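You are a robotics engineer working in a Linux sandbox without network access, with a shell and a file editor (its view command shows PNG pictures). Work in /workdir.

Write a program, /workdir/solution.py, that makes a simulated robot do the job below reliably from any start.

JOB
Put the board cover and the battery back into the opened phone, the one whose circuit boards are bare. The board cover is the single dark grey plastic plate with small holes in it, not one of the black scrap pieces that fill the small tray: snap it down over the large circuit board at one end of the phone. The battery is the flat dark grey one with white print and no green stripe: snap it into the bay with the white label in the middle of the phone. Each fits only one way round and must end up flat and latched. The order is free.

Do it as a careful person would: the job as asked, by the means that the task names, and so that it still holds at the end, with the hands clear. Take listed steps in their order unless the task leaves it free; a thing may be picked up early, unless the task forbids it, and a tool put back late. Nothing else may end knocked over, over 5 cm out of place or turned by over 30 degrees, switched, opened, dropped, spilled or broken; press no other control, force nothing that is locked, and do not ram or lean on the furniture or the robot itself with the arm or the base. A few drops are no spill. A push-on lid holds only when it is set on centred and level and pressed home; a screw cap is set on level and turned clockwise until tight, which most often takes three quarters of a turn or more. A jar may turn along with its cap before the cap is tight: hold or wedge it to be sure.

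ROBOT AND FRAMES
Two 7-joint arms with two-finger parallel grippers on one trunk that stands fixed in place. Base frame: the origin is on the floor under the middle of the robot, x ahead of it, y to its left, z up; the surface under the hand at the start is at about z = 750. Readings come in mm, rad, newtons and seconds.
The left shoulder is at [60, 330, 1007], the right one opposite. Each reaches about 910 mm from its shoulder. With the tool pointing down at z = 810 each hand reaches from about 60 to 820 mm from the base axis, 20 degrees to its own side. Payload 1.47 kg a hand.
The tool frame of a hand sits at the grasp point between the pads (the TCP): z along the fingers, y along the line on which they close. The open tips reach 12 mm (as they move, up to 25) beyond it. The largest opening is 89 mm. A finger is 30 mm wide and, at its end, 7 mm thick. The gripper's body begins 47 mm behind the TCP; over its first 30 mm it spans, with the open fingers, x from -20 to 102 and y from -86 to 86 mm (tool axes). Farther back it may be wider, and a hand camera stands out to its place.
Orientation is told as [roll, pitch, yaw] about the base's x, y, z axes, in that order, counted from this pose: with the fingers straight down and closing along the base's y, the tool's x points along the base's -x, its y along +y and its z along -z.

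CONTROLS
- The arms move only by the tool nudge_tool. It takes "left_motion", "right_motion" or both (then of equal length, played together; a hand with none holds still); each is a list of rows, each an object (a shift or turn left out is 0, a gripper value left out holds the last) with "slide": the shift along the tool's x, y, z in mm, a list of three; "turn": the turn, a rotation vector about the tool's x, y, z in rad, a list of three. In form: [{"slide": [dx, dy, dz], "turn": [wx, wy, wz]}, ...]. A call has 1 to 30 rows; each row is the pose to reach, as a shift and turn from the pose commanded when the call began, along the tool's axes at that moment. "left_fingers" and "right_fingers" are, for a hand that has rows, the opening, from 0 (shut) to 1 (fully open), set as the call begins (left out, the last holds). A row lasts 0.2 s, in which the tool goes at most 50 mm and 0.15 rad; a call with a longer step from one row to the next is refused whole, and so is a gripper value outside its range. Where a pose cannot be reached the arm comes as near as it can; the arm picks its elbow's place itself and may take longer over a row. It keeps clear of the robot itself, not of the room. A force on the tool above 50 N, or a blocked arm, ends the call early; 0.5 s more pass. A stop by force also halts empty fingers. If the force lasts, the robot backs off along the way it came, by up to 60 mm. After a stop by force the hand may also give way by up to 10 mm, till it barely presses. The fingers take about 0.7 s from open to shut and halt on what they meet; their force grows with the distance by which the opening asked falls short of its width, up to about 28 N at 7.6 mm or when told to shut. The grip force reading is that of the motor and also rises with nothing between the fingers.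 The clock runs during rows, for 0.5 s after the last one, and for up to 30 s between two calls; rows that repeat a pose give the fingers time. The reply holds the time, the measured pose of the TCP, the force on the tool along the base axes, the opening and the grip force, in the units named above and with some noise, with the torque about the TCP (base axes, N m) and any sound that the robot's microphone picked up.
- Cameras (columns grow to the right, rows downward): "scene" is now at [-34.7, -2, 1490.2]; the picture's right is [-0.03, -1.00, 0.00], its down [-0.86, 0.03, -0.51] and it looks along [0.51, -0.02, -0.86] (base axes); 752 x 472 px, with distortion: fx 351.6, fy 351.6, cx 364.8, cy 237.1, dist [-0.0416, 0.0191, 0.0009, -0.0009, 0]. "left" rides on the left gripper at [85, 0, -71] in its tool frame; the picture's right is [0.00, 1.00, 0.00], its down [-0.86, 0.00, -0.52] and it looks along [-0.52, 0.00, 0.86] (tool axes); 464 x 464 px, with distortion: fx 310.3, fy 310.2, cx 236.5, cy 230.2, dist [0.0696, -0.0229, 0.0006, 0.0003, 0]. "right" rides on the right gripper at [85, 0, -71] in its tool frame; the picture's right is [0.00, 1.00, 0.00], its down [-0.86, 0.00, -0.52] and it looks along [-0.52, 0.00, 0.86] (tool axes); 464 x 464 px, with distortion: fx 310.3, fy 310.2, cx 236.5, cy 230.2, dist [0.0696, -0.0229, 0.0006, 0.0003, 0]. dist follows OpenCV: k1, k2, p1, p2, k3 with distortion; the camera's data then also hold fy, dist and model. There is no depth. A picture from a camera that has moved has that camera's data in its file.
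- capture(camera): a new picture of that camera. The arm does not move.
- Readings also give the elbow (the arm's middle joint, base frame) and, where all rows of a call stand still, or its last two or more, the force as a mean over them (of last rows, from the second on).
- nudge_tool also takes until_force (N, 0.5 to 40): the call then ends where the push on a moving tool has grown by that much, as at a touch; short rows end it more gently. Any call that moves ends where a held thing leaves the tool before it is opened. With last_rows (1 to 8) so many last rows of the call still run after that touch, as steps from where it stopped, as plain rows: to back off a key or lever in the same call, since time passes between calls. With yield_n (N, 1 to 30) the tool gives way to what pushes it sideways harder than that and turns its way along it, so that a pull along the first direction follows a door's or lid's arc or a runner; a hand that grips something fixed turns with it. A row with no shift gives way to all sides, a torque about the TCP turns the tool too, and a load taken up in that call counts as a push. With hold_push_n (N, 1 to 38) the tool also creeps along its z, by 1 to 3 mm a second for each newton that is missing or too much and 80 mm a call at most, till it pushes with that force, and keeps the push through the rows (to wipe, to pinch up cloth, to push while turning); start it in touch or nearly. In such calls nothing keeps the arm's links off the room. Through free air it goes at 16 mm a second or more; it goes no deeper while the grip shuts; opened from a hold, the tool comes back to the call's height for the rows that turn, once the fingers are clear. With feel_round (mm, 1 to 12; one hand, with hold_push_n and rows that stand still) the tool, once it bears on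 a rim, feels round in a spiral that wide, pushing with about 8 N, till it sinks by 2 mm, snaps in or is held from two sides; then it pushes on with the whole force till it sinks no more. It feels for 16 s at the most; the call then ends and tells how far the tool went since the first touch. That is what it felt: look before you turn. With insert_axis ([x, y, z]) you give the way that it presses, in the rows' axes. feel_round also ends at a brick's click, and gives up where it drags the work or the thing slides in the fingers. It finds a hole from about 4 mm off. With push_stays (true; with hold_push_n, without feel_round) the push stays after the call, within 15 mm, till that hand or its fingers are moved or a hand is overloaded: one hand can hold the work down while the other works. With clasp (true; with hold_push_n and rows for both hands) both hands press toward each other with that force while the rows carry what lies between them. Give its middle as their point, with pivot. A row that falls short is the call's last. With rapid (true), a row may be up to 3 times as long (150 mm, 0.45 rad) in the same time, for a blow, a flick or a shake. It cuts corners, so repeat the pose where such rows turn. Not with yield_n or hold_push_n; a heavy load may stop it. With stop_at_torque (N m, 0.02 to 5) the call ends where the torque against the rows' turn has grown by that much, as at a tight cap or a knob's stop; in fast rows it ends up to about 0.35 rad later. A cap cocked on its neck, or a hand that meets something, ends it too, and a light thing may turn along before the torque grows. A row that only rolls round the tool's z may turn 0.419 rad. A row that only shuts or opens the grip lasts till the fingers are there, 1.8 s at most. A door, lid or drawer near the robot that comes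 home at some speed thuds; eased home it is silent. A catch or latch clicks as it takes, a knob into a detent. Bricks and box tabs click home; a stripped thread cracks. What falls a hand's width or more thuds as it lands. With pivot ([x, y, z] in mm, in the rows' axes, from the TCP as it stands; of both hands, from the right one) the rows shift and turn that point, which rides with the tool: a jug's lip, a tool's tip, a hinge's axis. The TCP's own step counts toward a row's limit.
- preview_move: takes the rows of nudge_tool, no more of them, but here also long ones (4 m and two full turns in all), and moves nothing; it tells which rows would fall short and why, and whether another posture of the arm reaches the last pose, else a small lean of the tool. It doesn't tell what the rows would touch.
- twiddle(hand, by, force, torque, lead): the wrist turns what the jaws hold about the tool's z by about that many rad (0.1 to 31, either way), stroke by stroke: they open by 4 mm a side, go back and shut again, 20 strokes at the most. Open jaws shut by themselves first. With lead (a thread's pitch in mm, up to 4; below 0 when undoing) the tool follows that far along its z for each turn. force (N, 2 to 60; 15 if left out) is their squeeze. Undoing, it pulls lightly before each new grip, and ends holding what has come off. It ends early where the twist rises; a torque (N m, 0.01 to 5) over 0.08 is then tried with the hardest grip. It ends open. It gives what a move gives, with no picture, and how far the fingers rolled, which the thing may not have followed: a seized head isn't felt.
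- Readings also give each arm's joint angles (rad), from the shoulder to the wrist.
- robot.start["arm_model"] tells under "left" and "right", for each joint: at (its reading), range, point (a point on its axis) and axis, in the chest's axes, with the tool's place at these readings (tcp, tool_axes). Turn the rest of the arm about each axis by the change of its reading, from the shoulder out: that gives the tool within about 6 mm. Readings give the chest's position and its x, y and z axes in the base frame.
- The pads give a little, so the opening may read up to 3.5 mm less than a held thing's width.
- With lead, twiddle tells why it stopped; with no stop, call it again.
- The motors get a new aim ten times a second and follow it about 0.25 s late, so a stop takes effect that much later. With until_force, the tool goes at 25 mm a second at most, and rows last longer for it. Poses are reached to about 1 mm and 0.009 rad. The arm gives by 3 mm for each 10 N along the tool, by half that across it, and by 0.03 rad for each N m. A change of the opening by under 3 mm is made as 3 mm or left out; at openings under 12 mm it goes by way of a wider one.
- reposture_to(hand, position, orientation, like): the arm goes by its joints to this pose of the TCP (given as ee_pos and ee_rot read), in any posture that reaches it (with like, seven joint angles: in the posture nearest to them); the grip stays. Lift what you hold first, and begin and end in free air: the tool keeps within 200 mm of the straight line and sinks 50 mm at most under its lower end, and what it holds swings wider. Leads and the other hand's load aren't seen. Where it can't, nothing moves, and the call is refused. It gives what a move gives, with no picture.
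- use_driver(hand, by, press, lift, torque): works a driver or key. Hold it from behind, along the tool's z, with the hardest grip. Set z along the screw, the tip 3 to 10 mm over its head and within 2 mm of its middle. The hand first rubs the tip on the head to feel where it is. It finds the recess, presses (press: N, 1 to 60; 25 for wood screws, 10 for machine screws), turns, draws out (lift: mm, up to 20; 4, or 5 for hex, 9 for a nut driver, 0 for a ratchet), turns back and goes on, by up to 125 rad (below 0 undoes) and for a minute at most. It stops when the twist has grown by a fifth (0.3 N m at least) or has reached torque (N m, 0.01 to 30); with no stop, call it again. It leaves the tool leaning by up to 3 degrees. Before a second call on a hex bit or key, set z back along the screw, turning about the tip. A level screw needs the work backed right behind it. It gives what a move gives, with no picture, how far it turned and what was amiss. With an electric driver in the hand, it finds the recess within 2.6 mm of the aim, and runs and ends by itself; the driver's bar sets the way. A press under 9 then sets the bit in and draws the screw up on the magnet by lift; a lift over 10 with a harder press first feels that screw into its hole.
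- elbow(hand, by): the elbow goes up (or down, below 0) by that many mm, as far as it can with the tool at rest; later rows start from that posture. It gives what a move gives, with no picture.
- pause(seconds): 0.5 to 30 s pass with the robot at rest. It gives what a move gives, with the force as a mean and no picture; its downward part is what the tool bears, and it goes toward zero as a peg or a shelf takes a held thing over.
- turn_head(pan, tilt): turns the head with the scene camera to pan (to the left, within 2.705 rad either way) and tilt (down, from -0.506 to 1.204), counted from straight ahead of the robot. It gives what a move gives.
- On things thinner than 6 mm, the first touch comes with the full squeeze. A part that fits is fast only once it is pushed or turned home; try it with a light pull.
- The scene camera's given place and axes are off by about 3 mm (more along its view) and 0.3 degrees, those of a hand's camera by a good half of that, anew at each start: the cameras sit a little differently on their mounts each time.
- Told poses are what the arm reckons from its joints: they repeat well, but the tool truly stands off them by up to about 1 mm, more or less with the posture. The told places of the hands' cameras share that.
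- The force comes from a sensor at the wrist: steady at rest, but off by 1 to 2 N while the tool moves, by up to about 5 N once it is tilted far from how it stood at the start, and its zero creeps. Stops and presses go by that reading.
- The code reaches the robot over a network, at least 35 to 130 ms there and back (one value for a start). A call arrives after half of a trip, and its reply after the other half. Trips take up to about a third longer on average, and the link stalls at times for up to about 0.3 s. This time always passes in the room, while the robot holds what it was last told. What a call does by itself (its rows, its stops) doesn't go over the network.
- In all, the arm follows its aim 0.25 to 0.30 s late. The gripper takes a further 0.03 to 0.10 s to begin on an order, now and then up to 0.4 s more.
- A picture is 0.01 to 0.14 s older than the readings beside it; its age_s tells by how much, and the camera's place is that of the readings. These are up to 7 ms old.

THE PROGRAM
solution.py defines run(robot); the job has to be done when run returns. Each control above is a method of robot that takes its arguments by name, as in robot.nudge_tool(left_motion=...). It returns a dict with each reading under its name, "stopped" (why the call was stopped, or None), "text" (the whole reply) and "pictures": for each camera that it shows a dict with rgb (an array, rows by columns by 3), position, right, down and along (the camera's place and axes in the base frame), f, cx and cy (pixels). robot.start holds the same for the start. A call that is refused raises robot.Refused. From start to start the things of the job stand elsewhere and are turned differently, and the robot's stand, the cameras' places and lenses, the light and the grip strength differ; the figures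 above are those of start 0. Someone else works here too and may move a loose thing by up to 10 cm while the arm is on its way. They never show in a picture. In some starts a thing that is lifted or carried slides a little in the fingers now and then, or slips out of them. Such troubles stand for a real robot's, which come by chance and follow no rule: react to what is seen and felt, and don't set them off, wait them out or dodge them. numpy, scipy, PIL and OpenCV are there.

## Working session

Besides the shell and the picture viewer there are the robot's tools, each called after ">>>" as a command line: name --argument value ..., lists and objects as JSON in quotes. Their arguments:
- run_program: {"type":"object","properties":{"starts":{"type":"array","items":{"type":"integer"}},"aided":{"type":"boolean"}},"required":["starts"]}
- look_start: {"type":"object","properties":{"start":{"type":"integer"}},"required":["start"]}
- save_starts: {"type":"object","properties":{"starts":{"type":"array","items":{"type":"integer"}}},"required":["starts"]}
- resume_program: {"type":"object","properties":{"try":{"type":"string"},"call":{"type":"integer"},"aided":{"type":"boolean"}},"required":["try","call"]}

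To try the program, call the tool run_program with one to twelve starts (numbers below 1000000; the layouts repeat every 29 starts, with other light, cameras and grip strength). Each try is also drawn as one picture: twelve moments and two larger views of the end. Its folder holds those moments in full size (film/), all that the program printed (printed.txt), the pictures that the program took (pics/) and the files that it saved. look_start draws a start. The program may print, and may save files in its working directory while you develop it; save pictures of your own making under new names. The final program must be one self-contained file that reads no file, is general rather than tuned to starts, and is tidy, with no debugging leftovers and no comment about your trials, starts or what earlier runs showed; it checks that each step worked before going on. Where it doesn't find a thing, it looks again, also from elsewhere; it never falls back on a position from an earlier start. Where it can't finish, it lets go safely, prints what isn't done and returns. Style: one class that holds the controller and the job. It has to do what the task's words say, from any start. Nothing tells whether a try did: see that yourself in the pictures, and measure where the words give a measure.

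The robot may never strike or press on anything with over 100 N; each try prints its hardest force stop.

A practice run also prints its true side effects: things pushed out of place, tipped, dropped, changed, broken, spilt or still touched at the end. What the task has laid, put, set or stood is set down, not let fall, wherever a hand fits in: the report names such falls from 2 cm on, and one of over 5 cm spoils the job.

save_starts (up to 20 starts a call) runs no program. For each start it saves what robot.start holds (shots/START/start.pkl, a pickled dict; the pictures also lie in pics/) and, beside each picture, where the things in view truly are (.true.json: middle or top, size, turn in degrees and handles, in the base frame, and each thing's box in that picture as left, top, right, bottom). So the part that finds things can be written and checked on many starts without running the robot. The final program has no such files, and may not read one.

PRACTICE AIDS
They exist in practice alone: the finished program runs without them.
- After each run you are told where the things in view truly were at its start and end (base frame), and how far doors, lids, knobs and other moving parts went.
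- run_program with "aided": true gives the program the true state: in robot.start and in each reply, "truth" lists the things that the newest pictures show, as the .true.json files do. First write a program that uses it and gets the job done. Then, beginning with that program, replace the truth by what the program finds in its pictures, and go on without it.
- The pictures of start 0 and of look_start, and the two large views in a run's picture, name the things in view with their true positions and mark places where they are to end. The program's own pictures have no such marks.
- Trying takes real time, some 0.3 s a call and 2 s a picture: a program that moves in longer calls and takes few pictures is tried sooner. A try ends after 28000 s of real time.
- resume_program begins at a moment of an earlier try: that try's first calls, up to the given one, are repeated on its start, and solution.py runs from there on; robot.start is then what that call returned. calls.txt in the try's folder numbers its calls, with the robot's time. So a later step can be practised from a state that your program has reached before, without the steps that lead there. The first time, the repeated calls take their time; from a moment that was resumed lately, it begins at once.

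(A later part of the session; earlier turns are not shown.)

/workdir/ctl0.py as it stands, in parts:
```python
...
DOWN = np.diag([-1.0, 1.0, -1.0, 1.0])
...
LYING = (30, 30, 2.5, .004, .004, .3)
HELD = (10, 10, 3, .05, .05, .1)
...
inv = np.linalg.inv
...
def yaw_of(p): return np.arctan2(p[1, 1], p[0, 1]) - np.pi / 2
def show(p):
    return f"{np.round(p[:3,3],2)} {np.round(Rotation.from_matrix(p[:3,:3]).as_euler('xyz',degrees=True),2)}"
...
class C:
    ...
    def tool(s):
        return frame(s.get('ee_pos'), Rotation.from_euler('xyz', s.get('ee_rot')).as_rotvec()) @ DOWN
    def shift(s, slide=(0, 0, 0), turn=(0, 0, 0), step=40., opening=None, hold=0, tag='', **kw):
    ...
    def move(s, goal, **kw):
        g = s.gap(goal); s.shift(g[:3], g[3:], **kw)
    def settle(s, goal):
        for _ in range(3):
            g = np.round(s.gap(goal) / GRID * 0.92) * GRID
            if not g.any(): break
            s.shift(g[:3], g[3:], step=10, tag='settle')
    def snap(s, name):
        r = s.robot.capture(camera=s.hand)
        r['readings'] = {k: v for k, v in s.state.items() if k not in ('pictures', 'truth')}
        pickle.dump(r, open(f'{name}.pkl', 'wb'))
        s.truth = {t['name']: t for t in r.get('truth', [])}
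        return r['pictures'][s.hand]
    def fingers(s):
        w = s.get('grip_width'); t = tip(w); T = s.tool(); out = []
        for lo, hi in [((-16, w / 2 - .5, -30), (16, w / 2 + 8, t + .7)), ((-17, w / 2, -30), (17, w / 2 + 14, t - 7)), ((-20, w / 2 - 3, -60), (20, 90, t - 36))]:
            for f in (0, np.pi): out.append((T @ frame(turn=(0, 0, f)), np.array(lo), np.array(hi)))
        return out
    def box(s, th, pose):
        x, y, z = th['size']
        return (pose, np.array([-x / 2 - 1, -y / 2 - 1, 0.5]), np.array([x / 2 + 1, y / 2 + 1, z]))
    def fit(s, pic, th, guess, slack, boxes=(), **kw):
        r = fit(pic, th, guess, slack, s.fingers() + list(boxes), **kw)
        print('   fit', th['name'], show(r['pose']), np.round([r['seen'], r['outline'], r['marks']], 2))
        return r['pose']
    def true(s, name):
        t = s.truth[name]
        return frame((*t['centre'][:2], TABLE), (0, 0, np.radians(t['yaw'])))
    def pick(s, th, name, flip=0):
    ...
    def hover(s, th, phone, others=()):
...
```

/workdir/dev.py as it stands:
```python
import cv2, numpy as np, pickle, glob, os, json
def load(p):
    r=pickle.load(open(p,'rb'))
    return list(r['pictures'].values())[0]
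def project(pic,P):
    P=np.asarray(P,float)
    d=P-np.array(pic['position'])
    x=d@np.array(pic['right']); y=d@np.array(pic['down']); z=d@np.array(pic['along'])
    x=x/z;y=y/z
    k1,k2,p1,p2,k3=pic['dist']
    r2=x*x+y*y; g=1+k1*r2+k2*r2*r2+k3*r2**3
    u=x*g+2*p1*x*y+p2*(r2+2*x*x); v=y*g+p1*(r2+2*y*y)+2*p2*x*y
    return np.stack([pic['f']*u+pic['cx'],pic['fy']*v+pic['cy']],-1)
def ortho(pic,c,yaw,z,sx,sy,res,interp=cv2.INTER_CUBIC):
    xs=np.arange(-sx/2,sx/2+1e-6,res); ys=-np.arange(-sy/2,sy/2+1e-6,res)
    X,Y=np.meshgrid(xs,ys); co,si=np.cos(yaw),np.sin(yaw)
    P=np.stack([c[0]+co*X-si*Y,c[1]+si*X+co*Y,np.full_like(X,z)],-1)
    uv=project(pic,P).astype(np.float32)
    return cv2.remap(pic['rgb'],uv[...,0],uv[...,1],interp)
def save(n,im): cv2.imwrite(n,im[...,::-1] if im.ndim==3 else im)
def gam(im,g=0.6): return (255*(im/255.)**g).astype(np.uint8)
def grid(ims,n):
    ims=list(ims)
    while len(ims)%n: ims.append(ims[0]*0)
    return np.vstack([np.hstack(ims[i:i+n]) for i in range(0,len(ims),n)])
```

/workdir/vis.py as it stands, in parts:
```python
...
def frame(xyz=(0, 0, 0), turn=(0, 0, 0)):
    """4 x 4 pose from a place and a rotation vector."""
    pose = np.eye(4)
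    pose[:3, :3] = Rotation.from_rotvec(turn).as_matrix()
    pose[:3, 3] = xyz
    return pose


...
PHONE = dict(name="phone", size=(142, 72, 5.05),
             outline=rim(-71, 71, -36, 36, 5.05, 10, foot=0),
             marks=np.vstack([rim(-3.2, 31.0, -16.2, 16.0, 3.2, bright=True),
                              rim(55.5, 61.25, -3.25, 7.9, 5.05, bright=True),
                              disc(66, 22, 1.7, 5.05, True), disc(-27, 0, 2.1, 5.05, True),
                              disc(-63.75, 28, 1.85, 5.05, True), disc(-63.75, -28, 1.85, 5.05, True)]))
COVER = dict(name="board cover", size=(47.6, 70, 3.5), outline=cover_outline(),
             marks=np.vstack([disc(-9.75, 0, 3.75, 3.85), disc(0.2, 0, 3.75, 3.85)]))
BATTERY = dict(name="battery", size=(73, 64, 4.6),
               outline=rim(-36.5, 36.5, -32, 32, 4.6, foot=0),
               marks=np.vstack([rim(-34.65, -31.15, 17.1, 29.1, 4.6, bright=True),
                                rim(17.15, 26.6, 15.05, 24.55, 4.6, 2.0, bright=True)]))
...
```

View /workdir/v/a.png

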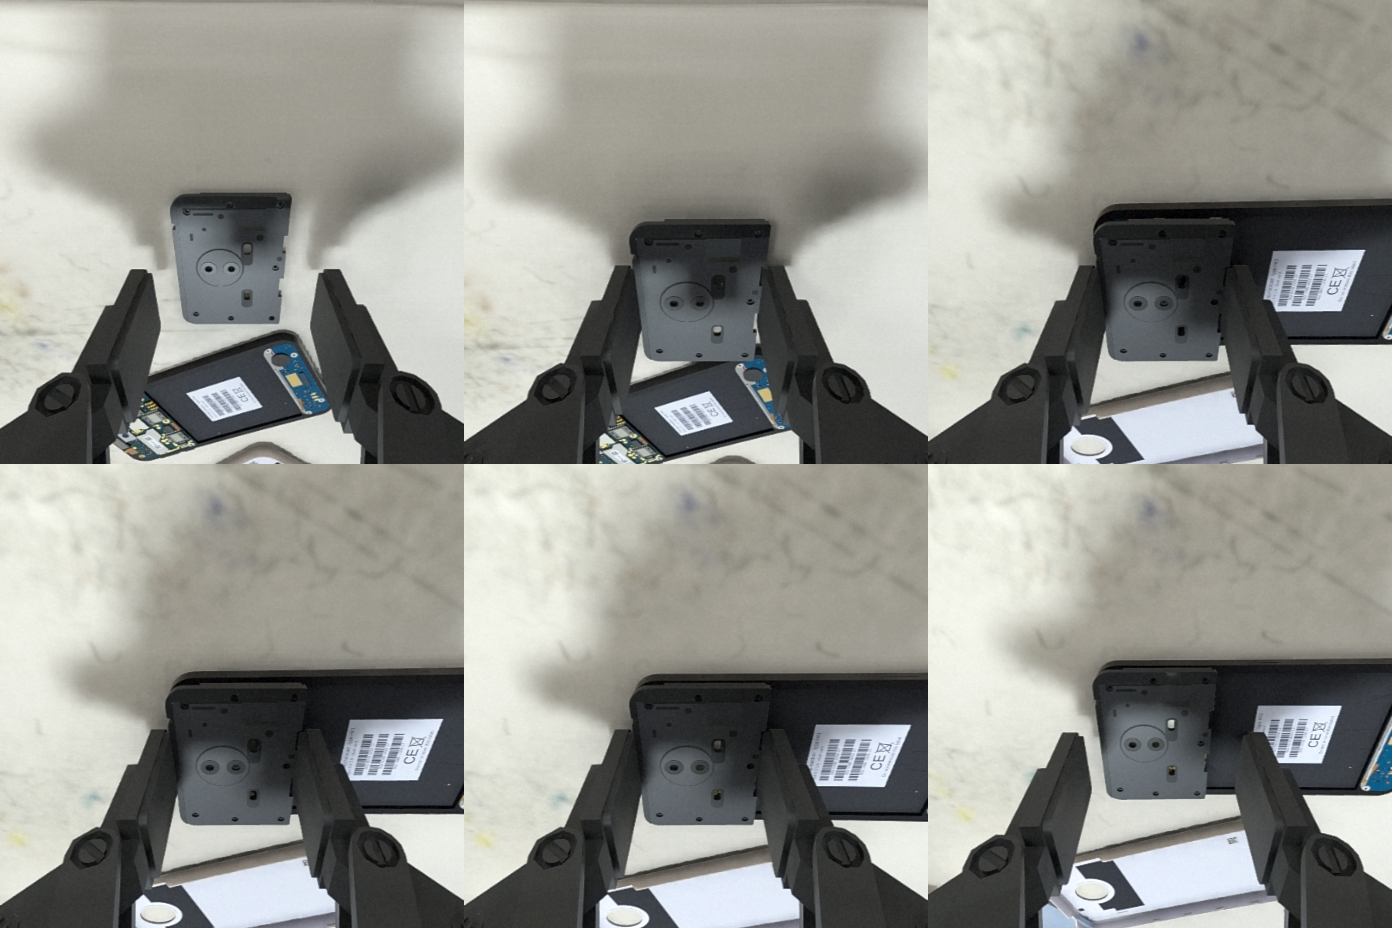

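```bash
cd /workdir && cat > /tmp/body.py <<'EOF'
def run(robot):
    c=C(robot,'left'); c.truth={t['name']:t for t in robot.start['truth']}
    c.state=robot.pause(seconds=0.5)
    phone=c.true('opened phone')
    c.shift((0,0,60))
    c.move(frame((490,-100,850),(0,0,np.pi/2))@DOWN)
    c.snap('b_far')
    c.pick(BATTERY,'old phone battery')
    phone=c.hover(BATTERY,phone,[COVER])
    seat=phone@frame(BATTERY['seat'])
    goal=seat@frame((0,0,4))@inv(c.held)
    c.settle(goal)
    print('rel',show(inv(seat)@c.tool()@c.held))
    c.snap('above')
    c.shift((0,0,-8),step=0.5,until_force=2.5,tag='touch')
    print('rel',show(inv(seat)@c.tool()@c.held))
    c.snap('touch')
    for f in (6,10,15,20):
        c.shift((0,0,-14),step=1,until_force=f,tag=f'press {f}')
        print('rel',show(inv(seat)@c.tool()@c.held))
    c.snap('pressed')
    c.shift(opening=74,hold=3)
    c.shift((0,0,20))
    pic=c.snap('after')
    ph=c.fit(pic,PHONE,phone,LYING,[c.box(COVER,phone@frame(COVER['seat'])),c.box(BATTERY,seat)]); cv=c.fit(pic,BATTERY,seat,HELD,spans=(2,1.5,1.5))
    print('seat',show(inv(ph)@cv))
EOF
cat vis.py ctl0.py /tmp/body.py > solution.py
```

```text
(no output)
```

>>> resume_program --try "010_start0" --call 30 --aided true

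```text
start 0: the program ran to its end; ended at 74 s after 30 calls; force stops 0; side effects: none; picture: runs/011_start0/film.png
truly, at the start (base frame, mm): opened phone middle [595.0, 83.0, 753.0], turned 116.0 degrees; old phone battery middle [490.0, -100.0, 753.0], turned 90.0 degrees; black board cover middle [490.0, 100.0, 752.0], turned 90.0 degrees; metal spudger middle [631.0, -180.0, 754.0], turned -158.0 degrees; blue double brush middle [638.0, -153.0, 759.0], turned -63.0 degrees; curved tweezers middle [621.0, -230.0, 758.0], turned 138.0 degrees; curved tweezers leg middle [630.0, -229.0, 756.0], turned to -0.0 degrees (shut 0.0, open 6.0); speaker module middle [750.0, 330.0, 752.0], turned -90.0 degrees; precision screwdriver middle [694.0, -93.0, 757.0], turned -144.0 degrees; charger switch middle [625.0, -399.0, 770.0], slid to 0.0 (shut 0.0, open 14.0); white back cover middle [718.0, 96.0, 754.0], turned 136.0 degrees; flat wooden brush middle [761.0, -166.0, 754.0], turned -7.0 degrees; bottle cap middle [839.0, -75.0, 901.0], turned -90.0 degrees; black desk bin middle [783.0, 502.0, 810.0], turned -90.0 degrees; screwdriver swivel middle [750.0, -52.0, 758.0], turned to 0.0 degrees (shut 0.0, open 360.0)
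truly, at the end (base frame, mm): opened phone middle [605.0, 86.0, 753.0], turned 119.0 degrees; old phone battery middle [596.0, 101.0, 757.0], turned 119.0 degrees; phone power key middle [653.0, 76.0, 754.0], slid to -0.0 (shut 0.0, open 1.0); black board cover middle [628.0, 45.0, 757.0], turned 120.0 degrees; long volume key middle [660.0, 63.0, 754.0], slid to -0.0 (shut 0.0, open 1.0); tiny black screw middle [683.0, 178.0, 751.0], turned -32.0 degrees; white back cover middle [718.0, 96.0, 754.0], turned 136.0 degrees; tiny black screw middle [676.0, 213.0, 751.0], turned 45.0 degrees; precision screwdriver middle [694.0, -93.0, 757.0], turned -144.0 degrees; blue wiping cloth middle [826.0, 34.0, 770.0], its own corners [[803.0, 100.0, 751.0], [766.0, 3.0, 751.0], [855.0, -33.0, 782.0], [889.0, 63.0, 782.0]], 94% lying open; blue double brush middle [638.0, -153.0, 759.0], turned -63.0 degrees; speaker module middle [750.0, 330.0, 752.0], turned -90.0 degrees; metal spudger middle [631.0, -180.0, 754.0], turned -158.0 degrees; scrap board cover middle [885.0, 15.0, 762.0], turned 16.0 degrees; alcohol bottle middle [839.0, -75.0, 850.0], turned -90.0 degrees; scrap speaker frame middle [887.0, 18.0, 766.0], turned -76.0 degrees
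truly, parts that move: curved tweezers leg turns from 0 (shut) to 6 (open) degrees: -0 at the start, -0 to -0 on the way, -0 at the end; charger switch slides from 0 (shut) to 14 (open) mm: 0 at the start, 0 to 0 on the way, 0 at the end; screwdriver swivel turns from 0 (shut) to 360 (open) degrees: 0 at the start, 0 to 0 on the way, 0 at the end; straight tweezers leg turns from 0 (shut) to 8 (open) degrees: -0 at the start, -0 to -0 on the way, -0 at the end; broad tweezers leg turns from 0 (shut) to 4 (open) degrees: -0 at the start, -0 to -0 on the way, -0 at the end; phone power key slides from 0 (shut) to 1 (open) mm: -0 at the start, -0 to -0 on the way, -0 at the end; long volume key slides from 0 (shut) to 1 (open) mm: -0 at the start, -0 to -0 on the way, -0 at the end
] T [-0.02, -0.02, 0.0] w 63.5 27.1  
tips 0.9544075953739082
lift [489.7, -101.1, 784.4] [-0.002, 0.004, 1.565] F [-0.2, 0.2, -0.5] T [-0.04, -0.03, 0.0] w 63.5 28.1  
   fit battery [ 490.12 -101.15  766.43] [-0.28  0.12 89.87] [0.78 0.55 1.  ]
held [  0.03  -0.39 -17.97] [-0.17 -0.11  0.2 ]
carry [591.5, 94.4, 778.8] [0.003, 0.0, 2.04] F [0.0, 0.1, -0.4] T [-0.02, 0.0, 0.0] w 63.5 27.8  
   fit battery [591.67  94.24 761.49] [  0.08   0.1  116.99] [0.78 0.31 1.  ]
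   fit phone [603.34  88.36 750.21] [  0.05   0.01 119.63] [0.2  0.91 0.62]
settle [595.7, 99.2, 777.0] [0.002, 0.0, 2.081] F [-0.4, -0.1, 1.0] T [0.09, -0.05, 0.01] w 63.5 27.3  
settle [595.8, 99.6, 776.9] [0.002, 0.0, 2.081] F [-0.4, -1.4, 2.2] T [0.12, -0.06, 0.0] w 63.5 28.2  
settle [596.1, 99.9, 776.6] [0.0, -0.001, 2.081] F [-1.0, -1.9, 4.2] T [0.18, -0.05, 0.01] w 63.5 27.6  
rel [-0.25  0.21  5.22] [-0.23 -0.18 -0.2 ]
touch [596.0, 100.5, 777.0] [0.002, -0.001, 2.081] F [0.0, -0.9, 0.9] T [0.07, -0.06, 0.0] w 63.5 27.8 stopped in row 3 (left hand): the force on the tool changed by as much as was asked; the c 
rel [0.32 0.03 5.62] [-0.11 -0.18 -0.2 ]
press 6 [596.1, 100.7, 777.0] [0.002, 0.0, 2.081] F [-0.2, -0.4, 0.9] T [0.08, -0.06, 0.03] w 63.5 27.7 stopped in row 5 (left hand): the force on the tool changed by as much as was asked; the c 
rel [ 0.43 -0.15  5.62] [-0.11 -0.12 -0.2 ]
press 10 [596.0, 100.7, 776.9] [0.002, -0.003, 2.082] F [-0.5, -0.5, 1.1] T [0.04, -0.06, 0.0] w 63.5 27.6 stopped in row 8 (left hand): the force on the tool changed by as much as was asked; the c 
rel [ 0.53 -0.07  5.52] [-0.11 -0.3  -0.14]
press 15 [596.5, 100.7, 776.1] [0.002, -0.003, 2.082] F [0.5, 0.4, 1.0] T [0.05, -0.04, -0.02] w 63.5 27.7 stopped in row 11 (left hand): the force on the tool changed by as much as was asked; the  
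rel [ 0.28 -0.5   4.72] [-0.11 -0.3  -0.14]
press 20 [596.5, 100.5, 775.9] [0.002, 0.0, 2.082] F [0.4, 0.5, 0.9] T [0.03, -0.11, 0.01] w 63.5 27.0 stopped in row 13 (left hand): the force on the tool changed by as much as was asked; the  
rel [ 0.06 -0.4   4.52] [-0.11 -0.12 -0.14]
 [595.6, 101.4, 775.2] [0.002, -0.002, 2.082] F [-0.3, 0.0, 0.0] T [0.0, -0.04, 0.0] w 73.7 0.0  
 [595.9, 101.1, 795.6] [0.002, 0.0, 2.082] F [0.3, 0.2, -0.1] T [-0.03, 0.07, -0.01] w 73.7 0.0  
   fit phone [605.79  84.93 754.1 ] [ -0.04   0.31 119.27] [0.8  0.87 0.38]
   fit battery [596.38 100.88 752.83] [ -0.49  -0.17 119.76] [1.   0.11 0.25]
seat [18.52  0.41 -1.17] [-0.45 -0.48  0.49]
```

```bash
cd /workdir && cat runs/011_start0/printed.txt | cut -c1-200 | head -20; python -c "
from dev import *
ims=[]
for n in ['ttery_pre','ttery_lift','ttery_hover','above','pressed','after']:
    p=load(f'runs/011_start0/{n}.pkl'); ims.append(gam(p['rgb'],0.8))
save('v/a.png',grid(ims,3))
"
```

```text
 [614.8, 40.7, 854.9] [0.006, -0.002, 0.466] F [-0.1, 0.3, -0.2] T [-0.04, 0.0, 0.01] w 57.7 0.0  
 [490.4, -99.9, 849.1] [0.004, -0.001, 1.572] F [-0.1, 0.4, -0.5] T [-0.06, 0.0, 0.02] w 57.7 0.1  
 [490.4, -100.0, 795.2] [-0.002, -0.006, 1.574] F [-0.2, 0.2, -0.2] T [-0.04, -0.01, 0.0] w 75.7 0.0  
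   fit battery [ 490.09 -101.28  753.9 ] [-0.06  0.01 89.83] [1.   0.88 1.  ]
 [490.1, -102.1, 772.1] [-0.002, 0.004, 1.565] F [-0.4, 0.0, 0.1] T [-0.01, -0.05, 0.01] w 75.7 0.0  
settle [490.0, -100.0, 772.0] [-0.002, 0.004, 1.565] F [-0.2, 0.1, -0.1] T [-0.01, -0.02, 0.0] w 75.7 0.0  
settle [490.2, -101.3, 772.0] [-0.002, 0.004, 1.565] F [-0.3, -0.1, -0.1] T [0.01, -0.04, 0.0] w 75.7 0.1  
touch [489.7, -101.2, 767.6] [0.0, 0.004, 1.565] F [-0.2, 0.2, 0.8] T [-0.02, 0.02, 0.01] w 75.7 0.2 stopped in row 8 (left hand): the force on the tool changed by as much as was asked; the c 
table 750.4462573029462
settle [489.7, -101.0, 771.8] [-0.002, 0.004, 1.565] F [-0.1, 0.0, -0.2] T [-0.01, -0.02, 0.0] w 75.7 0.0  
grip [489.7, -101.0, 771.8] [-0.002, 0.004, 1.565] F [-0.1, 0.1, 0.0] T [-0.02, -0.02, 0.0] w 63.5 27.1  
tips 0.9544075953739082
lift [489.7, -101.1, 784.4] [-0.002, 0.004, 1.565] F [-0.2, 0.2, -0.5] T [-0.04, -0.03, 0.0] w 63.5 28.1  
   fit battery [ 490.12 -101.15  766.43] [-0.28  0.12 89.87] [0.78 0.55 1.  ]
held [  0.03  -0.39 -17.97] [-0.17 -0.11  0.2 ]
carry [591.5, 94.4, 778.8] [0.003, 0.0, 2.04] F [0.0, 0.1, -0.4] T [-0.02, 0.0, 0.0] w 63.5 27.8  
   fit battery [591.67  94.24 761.49] [  0.08   0.1  116.99] [0.78 0.31 1.  ]
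   fit phone [603.34  88.36 750.21] [  0.05   0.01 119.63] [0.2  0.91 0.62]
settle [595.7, 99.2, 777.0] [0.002, 0.0, 2.081] F [-0.4, -0.1, 1.0] T [0.09, -0.05, 0.01] w 63.5 27.3  
settle [595.8, 99.6, 776.9] [0.002, 0.0, 2.081] F [-0.4, -1.4, 2.2] T [0.12, -0.06, 0.0] w 63.5 28.2  
```

View /workdir/v/a.png

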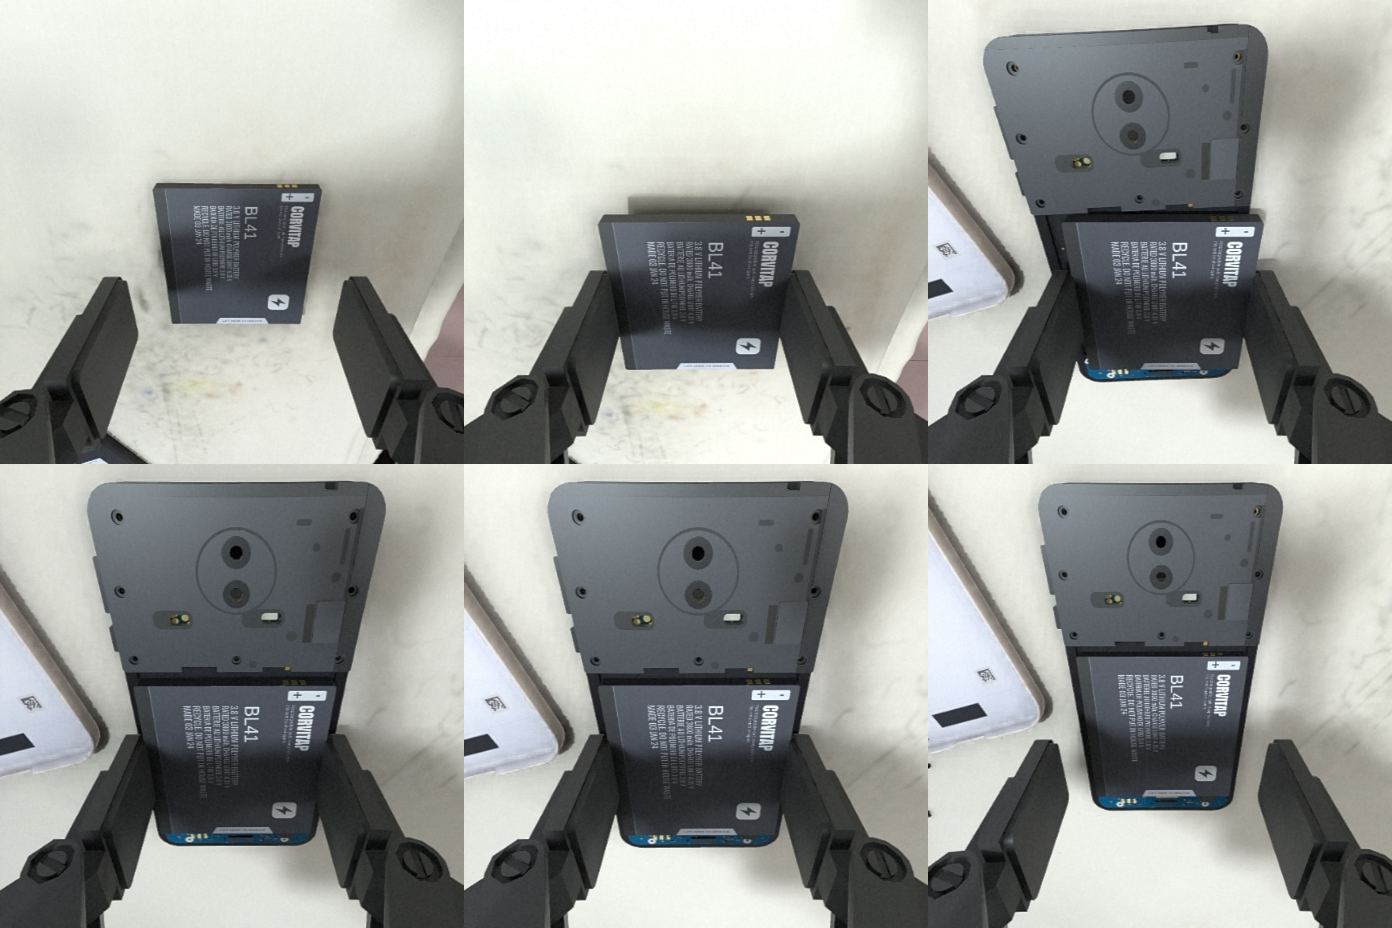

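```bash
cd /workdir && cat > /tmp/body.py <<'EOF'
def run(robot):
    c=C(robot,'left'); c.truth={t['name']:t for t in robot.start['truth']}
    c.state=robot.pause(seconds=0.5)
    phone=c.true('opened phone')
    c.shift((0,0,60))
    c.move(frame((550,0,850),(0,0,np.pi*0.9))@DOWN)
    c.move(frame((490,-100,850),(0,0,np.pi*1.5))@DOWN)
    BATTERY['tips']=1.2
    c.pick(BATTERY,'old phone battery',1)
    level=753.8
    phone[2,3]=level
    goal = phone @ frame(BATTERY['seat']) @ frame((0, 0, 9)) @ inv(c.held)
    c.move(goal, step=25, tag='carry'); c.settle(goal)
    pic=c.snap('hover')
    part=c.tool()@c.held
    def boxes(part,phone):
        return [c.box(BATTERY,part),(phone,np.array([-75,-40,0.]),np.array([-22,40,9.]))]
    c.fit(pic,BATTERY,part,HELD,spans=(2,1.5,1.5))
    phone=c.fit(pic,PHONE,phone,LYING,boxes(part,phone))
    phone=c.fit(pic,PHONE,frame((*phone[:2,3],level),(0,0,yaw_of(phone))),(30,30,.2,.004,.004,.3),boxes(part,phone))
    for dx,dy in [(0,3),(0,2),(0,1),(0,0),(0,-1),(0,-2),(2,0),(1,0),(-1,0),(-2,0)]:
        seat=phone@frame(BATTERY['seat'])
        goal=seat@frame((dx,dy,4))@inv(c.held)
        c.settle(goal)
        print('OFFSET',dx,dy,'rel',show(inv(seat)@c.tool()@c.held))
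        c.shift((0,0,-7),step=0.5,until_force=3,tag='touch')
        print('   rel',show(inv(seat)@c.tool()@c.held))
        pic=c.snap(f't{dx}_{dy}')
        phone=c.fit(pic,PHONE,frame((*phone[:2,3],level),(0,0,yaw_of(phone))),(30,30,.2,.004,.004,.3),boxes(c.tool()@c.held,phone),spans=(4,2,1.5))
        print('   rel',show(inv(phone@frame(BATTERY['seat']))@c.tool()@c.held))
        c.shift((0,0,3))
EOF
cat vis.py ctl0.py /tmp/body.py > solution.py
```

```text
(no output)
```

>>> resume_program --try "010_start0" --call 30 --aided true

```text
start 0: the program ran to its end; ended at 115 s after 73 calls; force stops 0; side effects: battery is still touched; picture: runs/012_start0/film.png
truly, at the start (base frame, mm): opened phone middle [595.0, 83.0, 753.0], turned 116.0 degrees; old phone battery middle [490.0, -100.0, 753.0], turned 90.0 degrees; black board cover middle [490.0, 100.0, 752.0], turned 90.0 degrees; metal spudger middle [631.0, -180.0, 754.0], turned -158.0 degrees; blue double brush middle [638.0, -153.0, 759.0], turned -63.0 degrees; curved tweezers middle [621.0, -230.0, 758.0], turned 138.0 degrees; curved tweezers leg middle [630.0, -229.0, 756.0], turned to -0.0 degrees (shut 0.0, open 6.0); speaker module middle [750.0, 330.0, 752.0], turned -90.0 degrees; precision screwdriver middle [694.0, -93.0, 757.0], turned -144.0 degrees; charger switch middle [625.0, -399.0, 770.0], slid to 0.0 (shut 0.0, open 14.0); white back cover middle [718.0, 96.0, 754.0], turned 136.0 degrees; flat wooden brush middle [761.0, -166.0, 754.0], turned -7.0 degrees; bottle cap middle [839.0, -75.0, 901.0], turned -90.0 degrees; black desk bin middle [783.0, 502.0, 810.0], turned -90.0 degrees; screwdriver swivel middle [750.0, -52.0, 758.0], turned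 to 0.0 degrees (shut 0.0, open 360.0)
truly, at the end (base frame, mm): opened phone middle [599.0, 79.0, 753.0], turned 117.0 degrees; old phone battery middle [593.0, 92.0, 760.0], turned 117.0 degrees; phone power key middle [646.0, 67.0, 754.0], slid to -0.0 (shut 0.0, open 1.0); black board cover middle [620.0, 37.0, 757.0], turned 117.0 degrees; long volume key middle [653.0, 53.0, 754.0], slid to -0.0 (shut 0.0, open 1.0); white back cover middle [718.0, 96.0, 754.0], turned 136.0 degrees; precision screwdriver middle [694.0, -93.0, 757.0], turned -144.0 degrees; blue wiping cloth middle [826.0, 34.0, 770.0], its own corners [[803.0, 100.0, 751.0], [766.0, 3.0, 751.0], [855.0, -33.0, 782.0], [889.0, 63.0, 782.0]], 94% lying open; blue double brush middle [638.0, -153.0, 759.0], turned -63.0 degrees; metal spudger middle [631.0, -180.0, 754.0], turned -158.0 degrees; speaker module middle [750.0, 330.0, 752.0], turned -90.0 degrees; big yellow screwdriver middle [820.0, -147.0, 758.0], turned -6.0 degrees; scrap board cover middle [885.0, 15.0, 762.0], turned 16.0 degrees; scrap speaker frame middle [887.0, 18.0, 766.0], turned -76.0 degrees; alcohol bottle middle [839.0, -75.0, 850.0], turned -90.0 degrees; flat wooden brush middle [761.0, -166.0, 754.0], turned -7.0 degrees
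truly, parts that move: curved tweezers leg turns from 0 (shut) to 6 (open) degrees: -0 at the start, -0 to -0 on the way, -0 at the end; charger switch slides from 0 (shut) to 14 (open) mm: 0 at the start, 0 to 0 on the way, 0 at the end; screwdriver swivel turns from 0 (shut) to 360 (open) degrees: 0 at the start, 0 to 0 on the way, 0 at the end; straight tweezers leg turns from 0 (shut) to 8 (open) degrees: -0 at the start, -0 to -0 on the way, -0 at the end; broad tweezers leg turns from 0 (shut) to 4 (open) degrees: -0 at the start, -0 to -0 on the way, -0 at the end; long volume key slides from 0 (shut) to 1 (open) mm: -0 at the start, -0 to -0 on the way, -0 at the end; phone power key slides from 0 (shut) to 1 (open) mm: -0 at the start, -0 to -0 on the way, -0 at the end
e on the tool changed by as much as was asked; the  
   rel [ 1.58 -0.15  1.81] [ 0.16 -0.15  0.08]
   fit phone [596.44  81.15 753.68] [  0.03   0.16 116.25] [0.32 0.65 1.  ]
   rel [1.27 0.14 1.73] [ 0.15 -0.06  0.16]
 [591.2, 94.1, 779.3] [0.009, 0.016, -1.108] F [-0.1, 0.4, -0.8] T [-0.04, 0.0, 0.0] w 63.5 28.1  
settle [591.2, 93.8, 778.0] [0.009, 0.016, -1.108] F [0.0, 0.1, -0.6] T [-0.01, 0.0, -0.01] w 63.5 27.8  
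settle [591.1, 94.2, 778.6] [0.009, 0.016, -1.108] F [0.2, 0.0, -0.7] T [0.01, 0.03, 0.0] w 63.5 27.7  
OFFSET 1 0 rel [1.63 0.27 3.93] [0.15 0.06 0.16]
touch [591.6, 93.8, 776.4] [0.009, 0.018, -1.108] F [0.1, 0.1, 0.7] T [0.03, -0.02, -0.01] w 63.5 27.8 stopped in row 12 (left hand): the force on the tool changed by as much as was asked; the  
   rel [1.09 0.   1.73] [ 0.15 -0.06  0.16]
   fit phone [596.61  81.16 753.7 ] [  0.03   0.15 116.34] [0.31 0.69 1.  ]
   rel [1.16 0.13 1.71] [ 0.14 -0.05  0.07]
 [591.3, 93.9, 779.2] [0.009, 0.016, -1.108] F [-0.3, -0.1, -0.8] T [0.02, -0.05, 0.0] w 63.5 27.7  
settle [592.8, 92.6, 779.4] [0.009, 0.016, -1.108] F [-0.2, 0.4, -0.8] T [-0.06, -0.03, -0.01] w 63.5 27.7  
settle [592.8, 91.4, 778.0] [0.009, 0.016, -1.108] F [-0.2, 0.4, -0.4] T [-0.05, -0.03, 0.0] w 63.5 28.0  
settle [592.9, 91.3, 778.8] [0.009, 0.016, -1.108] F [-0.3, 0.4, -0.3] T [-0.06, -0.03, 0.01] w 63.5 27.7  
OFFSET -1 0 rel [-1.7   0.08  4.1 ] [0.14 0.06 0.07]
touch [592.9, 91.6, 776.3] [0.009, 0.018, -1.108] F [-0.4, 0.3, 0.8] T [0.02, 0.0, 0.0] w 63.5 27.2 stopped in row 11 (left hand): the force on the tool changed by as much as was asked; the  
   rel [-1.39 -0.05  1.6 ] [ 0.14 -0.05  0.07]
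   fit phone [596.85  81.22 753.79] [ -0.     0.04 116.49] [0.32 0.62 0.33]
   rel [-1.32  0.15  1.49] [ 0.18  0.07 -0.08]
 [592.8, 91.7, 779.1] [0.009, 0.016, -1.108] F [0.1, 0.2, -0.7] T [-0.03, 0.01, 0.0] w 63.5 27.6  
settle [593.1, 90.7, 779.3] [0.009, 0.016, -1.108] F [0.0, 0.4, -0.6] T [-0.01, 0.03, 0.01] w 63.5 28.6  
OFFSET -2 0 rel [-2.26  0.37  4.48] [ 0.18  0.18 -0.08]
touch [593.2, 90.4, 776.4] [0.009, 0.018, -1.108] F [0.2, 0.0, 1.1] T [0.02, 0.08, 0.01] w 63.5 27.3 stopped in row 11 (left hand): the force on the tool changed by as much as was asked; the  
   rel [-2.53  0.42  1.59] [ 0.18  0.07 -0.08]
   fit phone [597.05  80.76 753.75] [  0.03   0.07 116.75] [0.31 0.61 0.17]
   rel [-2.03  0.34  1.64] [ 0.14  0.03 -0.34]
 [592.7, 90.7, 779.1] [0.009, 0.016, -1.108] F [0.0, 0.1, -0.3] T [-0.02, 0.01, 0.0] w 63.5 27.4
```

```bash
cd /workdir && grep -v '^settle' runs/012_start0/printed.txt | cut -c1-130
```

```text
 [614.8, 40.6, 854.8] [0.005, -0.002, 0.466] F [-0.1, 0.3, -0.2] T [-0.04, 0.0, 0.01] w 57.7 0.1  
 [550.6, -0.0, 849.5] [-0.003, -0.005, 2.831] F [0.2, 0.6, -0.1] T [-0.08, 0.02, 0.0] w 57.7 0.0  
 [489.5, -99.9, 850.4] [0.004, 0.0, -1.574] F [0.2, 0.2, 0.0] T [-0.03, 0.04, 0.0] w 57.7 0.0  
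 [489.8, -99.7, 794.8] [-0.004, 0.002, -1.571] F [-0.3, 0.1, -0.1] T [-0.01, -0.04, 0.0] w 75.7 0.0  
   fit battery [ 488.59 -100.69  753.87] [ 0.12  0.32 89.84] [1.   0.99 0.78]
 [489.4, -101.3, 772.8] [-0.002, 0.002, -1.571] F [-0.1, 0.2, 0.1] T [-0.04, -0.02, 0.0] w 75.7 0.0  
touch [489.4, -101.1, 767.4] [-0.002, 0.002, -1.571] F [-0.5, 0.2, 0.4] T [-0.02, -0.06, 0.01] w 75.7 0.2 stopped in row 7 (left h
table 750.2462573029461
grip [488.4, -100.9, 771.7] [0.0, 0.001, -1.571] F [-0.1, 0.2, 0.0] T [-0.03, -0.02, 0.0] w 63.5 27.9  
tips 1.0544075953740446
lift [488.2, -100.7, 785.2] [0.0, 0.001, -1.571] F [-0.4, 0.4, -0.4] T [-0.05, -0.06, 0.0] w 63.5 27.9  
   fit battery [486.8  -99.48 767.36] [ 0.69  1.08 89.89] [0.87 0.64 0.58]
held [ -1.21  -1.4  -17.84] [  0.69   1.13 179.91]
carry [592.9, 92.3, 782.5] [0.014, 0.019, -1.101] F [-0.4, 0.0, -0.7] T [0.01, -0.04, 0.01] w 63.5 27.3  
   fit battery [591.13  95.19 767.32] [  0.17  -0.   116.32] [0.88 0.35 0.5 ]
   fit phone [598.04  81.94 753.55] [  0.04   0.02 117.55] [0.24 0.45 0.75]
   fit phone [598.2   82.08 753.73] [  0.04   0.09 117.78] [0.24 0.47 0.75]
OFFSET 0 3 rel [-0.67  2.38  5.04] [-0.16  0.41  0.12]
touch [590.2, 91.7, 780.1] [0.012, 0.017, -1.084] F [-0.7, 0.4, 1.5] T [-0.1, -0.02, -0.01] w 63.5 28.4 stopped in row 2 (left han
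   rel [-0.17  3.79  5.35] [-0.04  0.07  0.01]
   fit phone [598.69  82.66 753.79] [  0.01   0.01 119.66] [0.27 0.4  0.33]
   rel [-0.3   4.05  5.28] [-0.    0.14 -1.87]
 [588.8, 92.4, 781.7] [0.016, 0.026, -1.084] F [-0.2, 0.3, -0.6] T [-0.04, -0.01, 0.0] w 63.5 27.5  
OFFSET 0 2 rel [-0.06  1.88  5.08] [ 0.17  0.32 -0.38]
touch [591.6, 93.0, 779.8] [0.01, 0.008, -1.058] F [-0.4, 0.3, 0.7] T [-0.06, -0.01, -0.01] w 63.5 27.8 stopped in row 5 (left han
   rel [-0.06  2.26  4.97] [ 0.11  0.66 -0.38]
   fit phone [597.17  81.86 753.74] [  0.05   0.07 117.86] [0.28 0.36 0.71]
   rel [-0.14  0.99  5.03] [0.06 0.6  1.41]
 [591.5, 93.2, 782.7] [0.014, 0.018, -1.059] F [-0.1, 0.2, -0.9] T [-0.02, -0.01, 0.0] w 63.5 27.9  
OFFSET 0 1 rel [0.28 1.23 5.34] [-0.16 -0.03 -0.25]
touch [591.0, 93.2, 780.0] [0.011, 0.018, -1.089] F [-0.7, 0.3, 0.7] T [-0.04, -0.03, -0.03] w 63.5 27.8 stopped in row 4 (left ha
   rel [0.53 1.37 5.25] [ 0.01  0.03 -0.36]
   fit phone [595.97  80.93 753.71] [  0.06   0.15 116.4 ] [0.27 0.7  1.  ]
   rel [0.78 0.25 5.3 ] [-0.01 -0.05  1.1 ]
 [590.6, 93.2, 782.9] [0.007, 0.03, -1.089] F [-0.1, 0.1, -0.7] T [-0.02, -0.01, 0.0] w 63.5 27.6  
OFFSET 0 0 rel [-0.55  0.12  5.18] [-0.18  0.29  0.07]
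touch [591.8, 92.0, 780.1] [0.014, 0.017, -1.108] F [-0.7, 0.2, 1.3] T [-0.11, 0.0, -0.02] w 63.5 27.8 stopped in row 4 (left hand
   rel [-0.64 -0.02  5.39] [-0.18  0.01  0.01]
   fit phone [596.12  81.16 753.71] [  0.07   0.13 116.64] [0.25 0.66 1.  ]
   rel [-0.78  0.17  5.39] [-0.18  0.03 -0.23]
 [591.4, 91.7, 782.4] [0.018, 0.026, -1.108] F [-0.2, 0.0, -0.6] T [0.0, -0.03, 0.0] w 63.5 27.8  
OFFSET 0 -1 rel [-0.29 -0.62  5.09] [ 0.04  0.31 -0.34]
touch [592.2, 92.9, 779.6] [0.009, 0.009, -1.11] F [0.1, 0.0, 0.7] T [-0.03, 0.01, -0.01] w 63.5 27.8 stopped in row 5 (left hand)
   rel [-0.3  -0.51  4.89] [ 0.1   0.48 -0.34]
   fit phone [595.97  80.98 753.73] [  0.02   0.13 116.28] [0.27 0.69 1.  ]
   rel [-0.2  -0.65  4.86] [0.15 0.48 0.02]
 [592.2, 92.4, 782.8] [0.014, 0.017, -1.112] F [-0.4, 0.1, -0.7] T [0.0, -0.05, -0.01] w 63.5 27.9  
OFFSET 0 -2 rel [-0.14 -2.29  5.17] [-0.25  0.03  0.01]
touch [593.5, 93.5, 780.0] [0.018, 0.017, -1.108] F [-0.4, 0.0, 1.0] T [-0.05, 0.02, -0.02] w 63.5 28.2 stopped in row 5 (left han
   rel [-0.1  -2.23  5.27] [-0.36  0.02  0.13]
   fit phone [596.35  80.75 753.63] [  0.02   0.25 116.33] [0.27 0.66 1.  ]
   rel [ 0.26 -2.01  5.39] [-0.36 -0.09  0.07]
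 [593.7, 93.7, 782.9] [0.016, 0.023, -1.108] F [-0.1, 0.0, -1.0] T [0.01, 0.01, -0.01] w 63.5 28.2  
OFFSET 2 0 rel [ 1.71 -0.01  3.91] [ 0.16 -0.03 -0.03]
touch [591.4, 93.9, 776.4] [0.009, 0.018, -1.108] F [0.3, 0.1, 0.6] T [0.01, 0.03, -0.01] w 63.5 27.8 stopped in row 10 (left hand
   rel [ 1.58 -0.15  1.81] [ 0.16 -0.15  0.08]
   fit phone [596.44  81.15 753.68] [  0.03   0.16 116.25] [0.32 0.65 1.  ]
   rel [1.27 0.14 1.73] [ 0.15 -0.06  0.16]
 [591.2, 94.1, 779.3] [0.009, 0.016, -1.108] F [-0.1, 0.4, -0.8] T [-0.04, 0.0, 0.0] w 63.5 28.1  
OFFSET 1 0 rel [1.63 0.27 3.93] [0.15 0.06 0.16]
touch [591.6, 93.8, 776.4] [0.009, 0.018, -1.108] F [0.1, 0.1, 0.7] T [0.03, -0.02, -0.01] w 63.5 27.8 stopped in row 12 (left han
   rel [1.09 0.   1.73] [ 0.15 -0.06  0.16]
   fit phone [596.61  81.16 753.7 ] [  0.03   0.15 116.34] [0.31 0.69 1.  ]
   rel [1.16 0.13 1.71] [ 0.14 -0.05  0.07]
 [591.3, 93.9, 779.2] [0.009, 0.016, -1.108] F [-0.3, -0.1, -0.8] T [0.02, -0.05, 0.0] w 63.5 27.7  
OFFSET -1 0 rel [-1.7   0.08  4.1 ] [0.14 0.06 0.07]
touch [592.9, 91.6, 776.3] [0.009, 0.018, -1.108] F [-0.4, 0.3, 0.8] T [0.02, 0.0, 0.0] w 63.5 27.2 stopped in row 11 (left hand):
   rel [-1.39 -0.05  1.6 ] [ 0.14 -0.05  0.07]
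   fit phone [596.85  81.22 753.79] [ -0.     0.04 116.49] [0.32 0.62 0.33]
   rel [-1.32  0.15  1.49] [ 0.18  0.07 -0.08]
 [592.8, 91.7, 779.1] [0.009, 0.016, -1.108] F [0.1, 0.2, -0.7] T [-0.03, 0.01, 0.0] w 63.5 27.6  
OFFSET -2 0 rel [-2.26  0.37  4.48] [ 0.18  0.18 -0.08]
touch [593.2, 90.4, 776.4] [0.009, 0.018, -1.108] F [0.2, 0.0, 1.1] T [0.02, 0.08, 0.01] w 63.5 27.3 stopped in row 11 (left hand)
   rel [-2.53  0.42  1.59] [ 0.18  0.07 -0.08]
   fit phone [597.05  80.76 753.75] [  0.03   0.07 116.75] [0.31 0.61 0.17]
   rel [-2.03  0.34  1.64] [ 0.14  0.03 -0.34]
 [592.7, 90.7, 779.1] [0.009, 0.016, -1.108] F [0.0, 0.1, -0.3] T [-0.02, 0.01, 0.0] w 63.5 27.4  
```

```bash
cd /workdir && cat > show.py <<'EOF'
from dev import load, save, gam, grid, ortho
import pickle, cv2, numpy as np
def overlay(pic, results, k=2, g=0.6):
    im=cv2.resize(gam(pic['rgb'],g),None,fx=k,fy=k,interpolation=cv2.INTER_CUBIC)
    for r in results:
        px,seen,good,res=r['dbg']
        for p,s,gd in zip(px,seen,good):
            if np.all(np.abs(p)<2000):
                cv2.circle(im,(int((p[0]+.5)*k),int((p[1]+.5)*k)),1,(0,255,0) if gd else (255,0,0) if s else (0,0,255),-1)
    return im
EOF
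cat > /tmp/t.py <<'EOF'
exec(open('vis.py').read()); exec(open('ctl0.py').read())
from show import overlay, save, grid
ims=[]
for n in ['hover','t-2_0']:
    r=pickle.load(open(f'runs/012_start0/{n}.pkl','rb'))
    class R: start=r['readings']
    c=C(R); pic=r['pictures']['left']
    print([ (t['name'],t['centre'],t['yaw']) for t in r['truth'][:4]])
    held=DOWN@frame((-1.21,-1.4,-17.84),(0,0,np.pi))
    part=c.tool()@held
    a=fit(pic,BATTERY,part,HELD,c.fingers(),spans=(3,2,1.5))
    phone=frame((597,81,753.8),(0,0,np.radians(116.5)))
    b=fit(pic,PHONE,phone,(30,30,.2,.004,.004,.3),c.fingers()+[c.box(BATTERY,part),(phone,np.array([-75,-40,0.]),np.array([-22,40,9.]))])
    print(show(a['pose']),show(b['pose']))
    ims.append(overlay(pic,[a,b]))
save('v/a.png',grid(ims,2))
EOF
PYTHONPATH=. python /tmp/t.py
```

```text
Traceback (most recent call last):
  File "/tmp/t.py", line 1, in <module>
    exec(open('vis.py').read()); exec(open('ctl0.py').read())
    ~~~~^^^^^^^^^^^^^^^^^^^^^^^
  File "<string>", line 1, in <module>
ModuleNotFoundError: No module named 'cv2'
```

View /workdir/v/a.png

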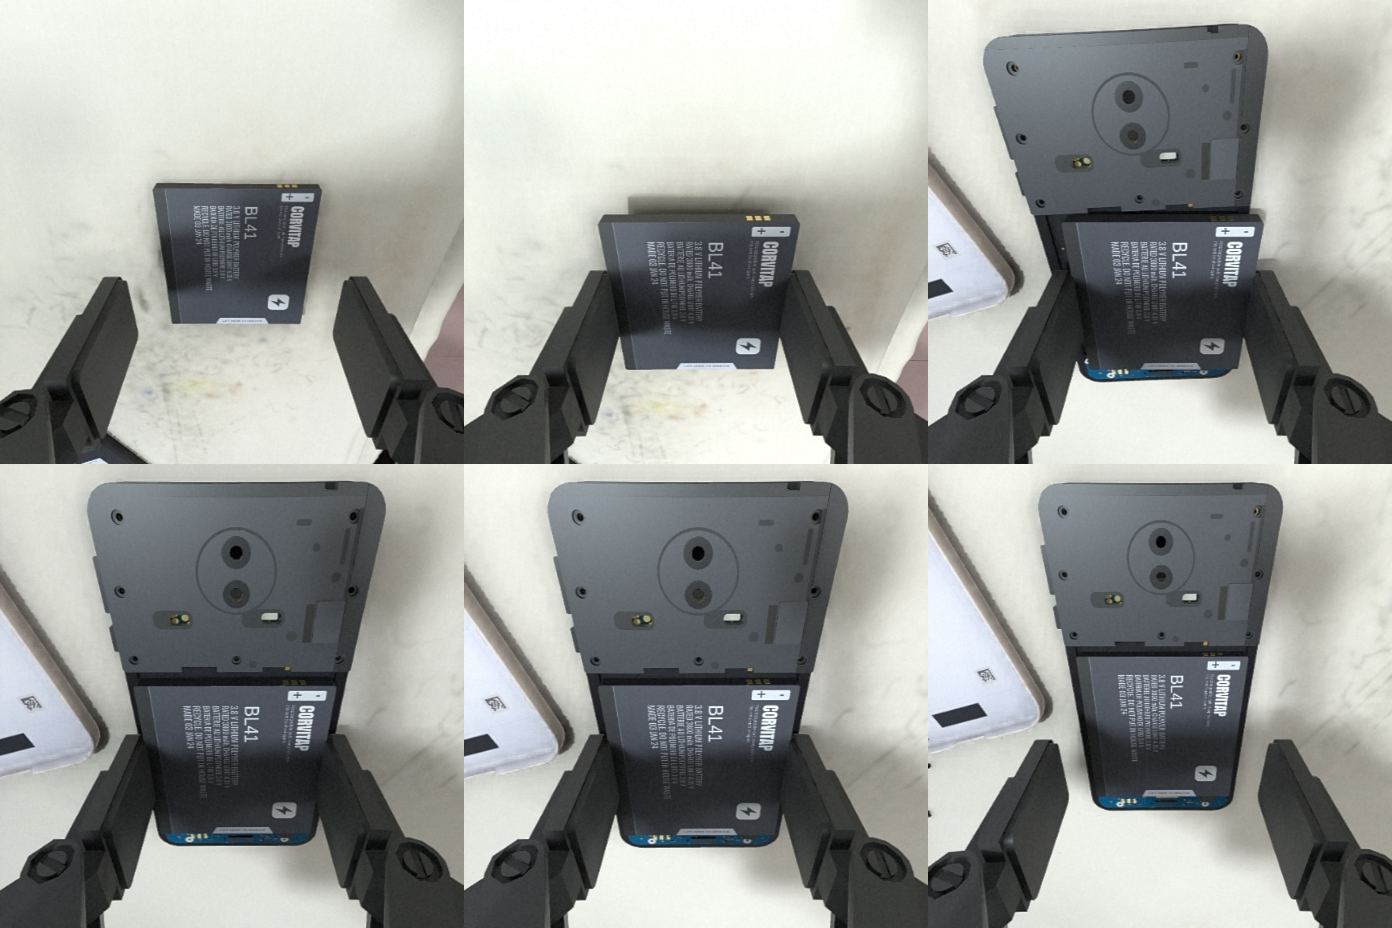

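```bash
cd /workdir && python < /tmp/t.py
```

```text
Traceback (most recent call last):
  File "<stdin>", line 8, in <module>
KeyError: 'yaw'
```

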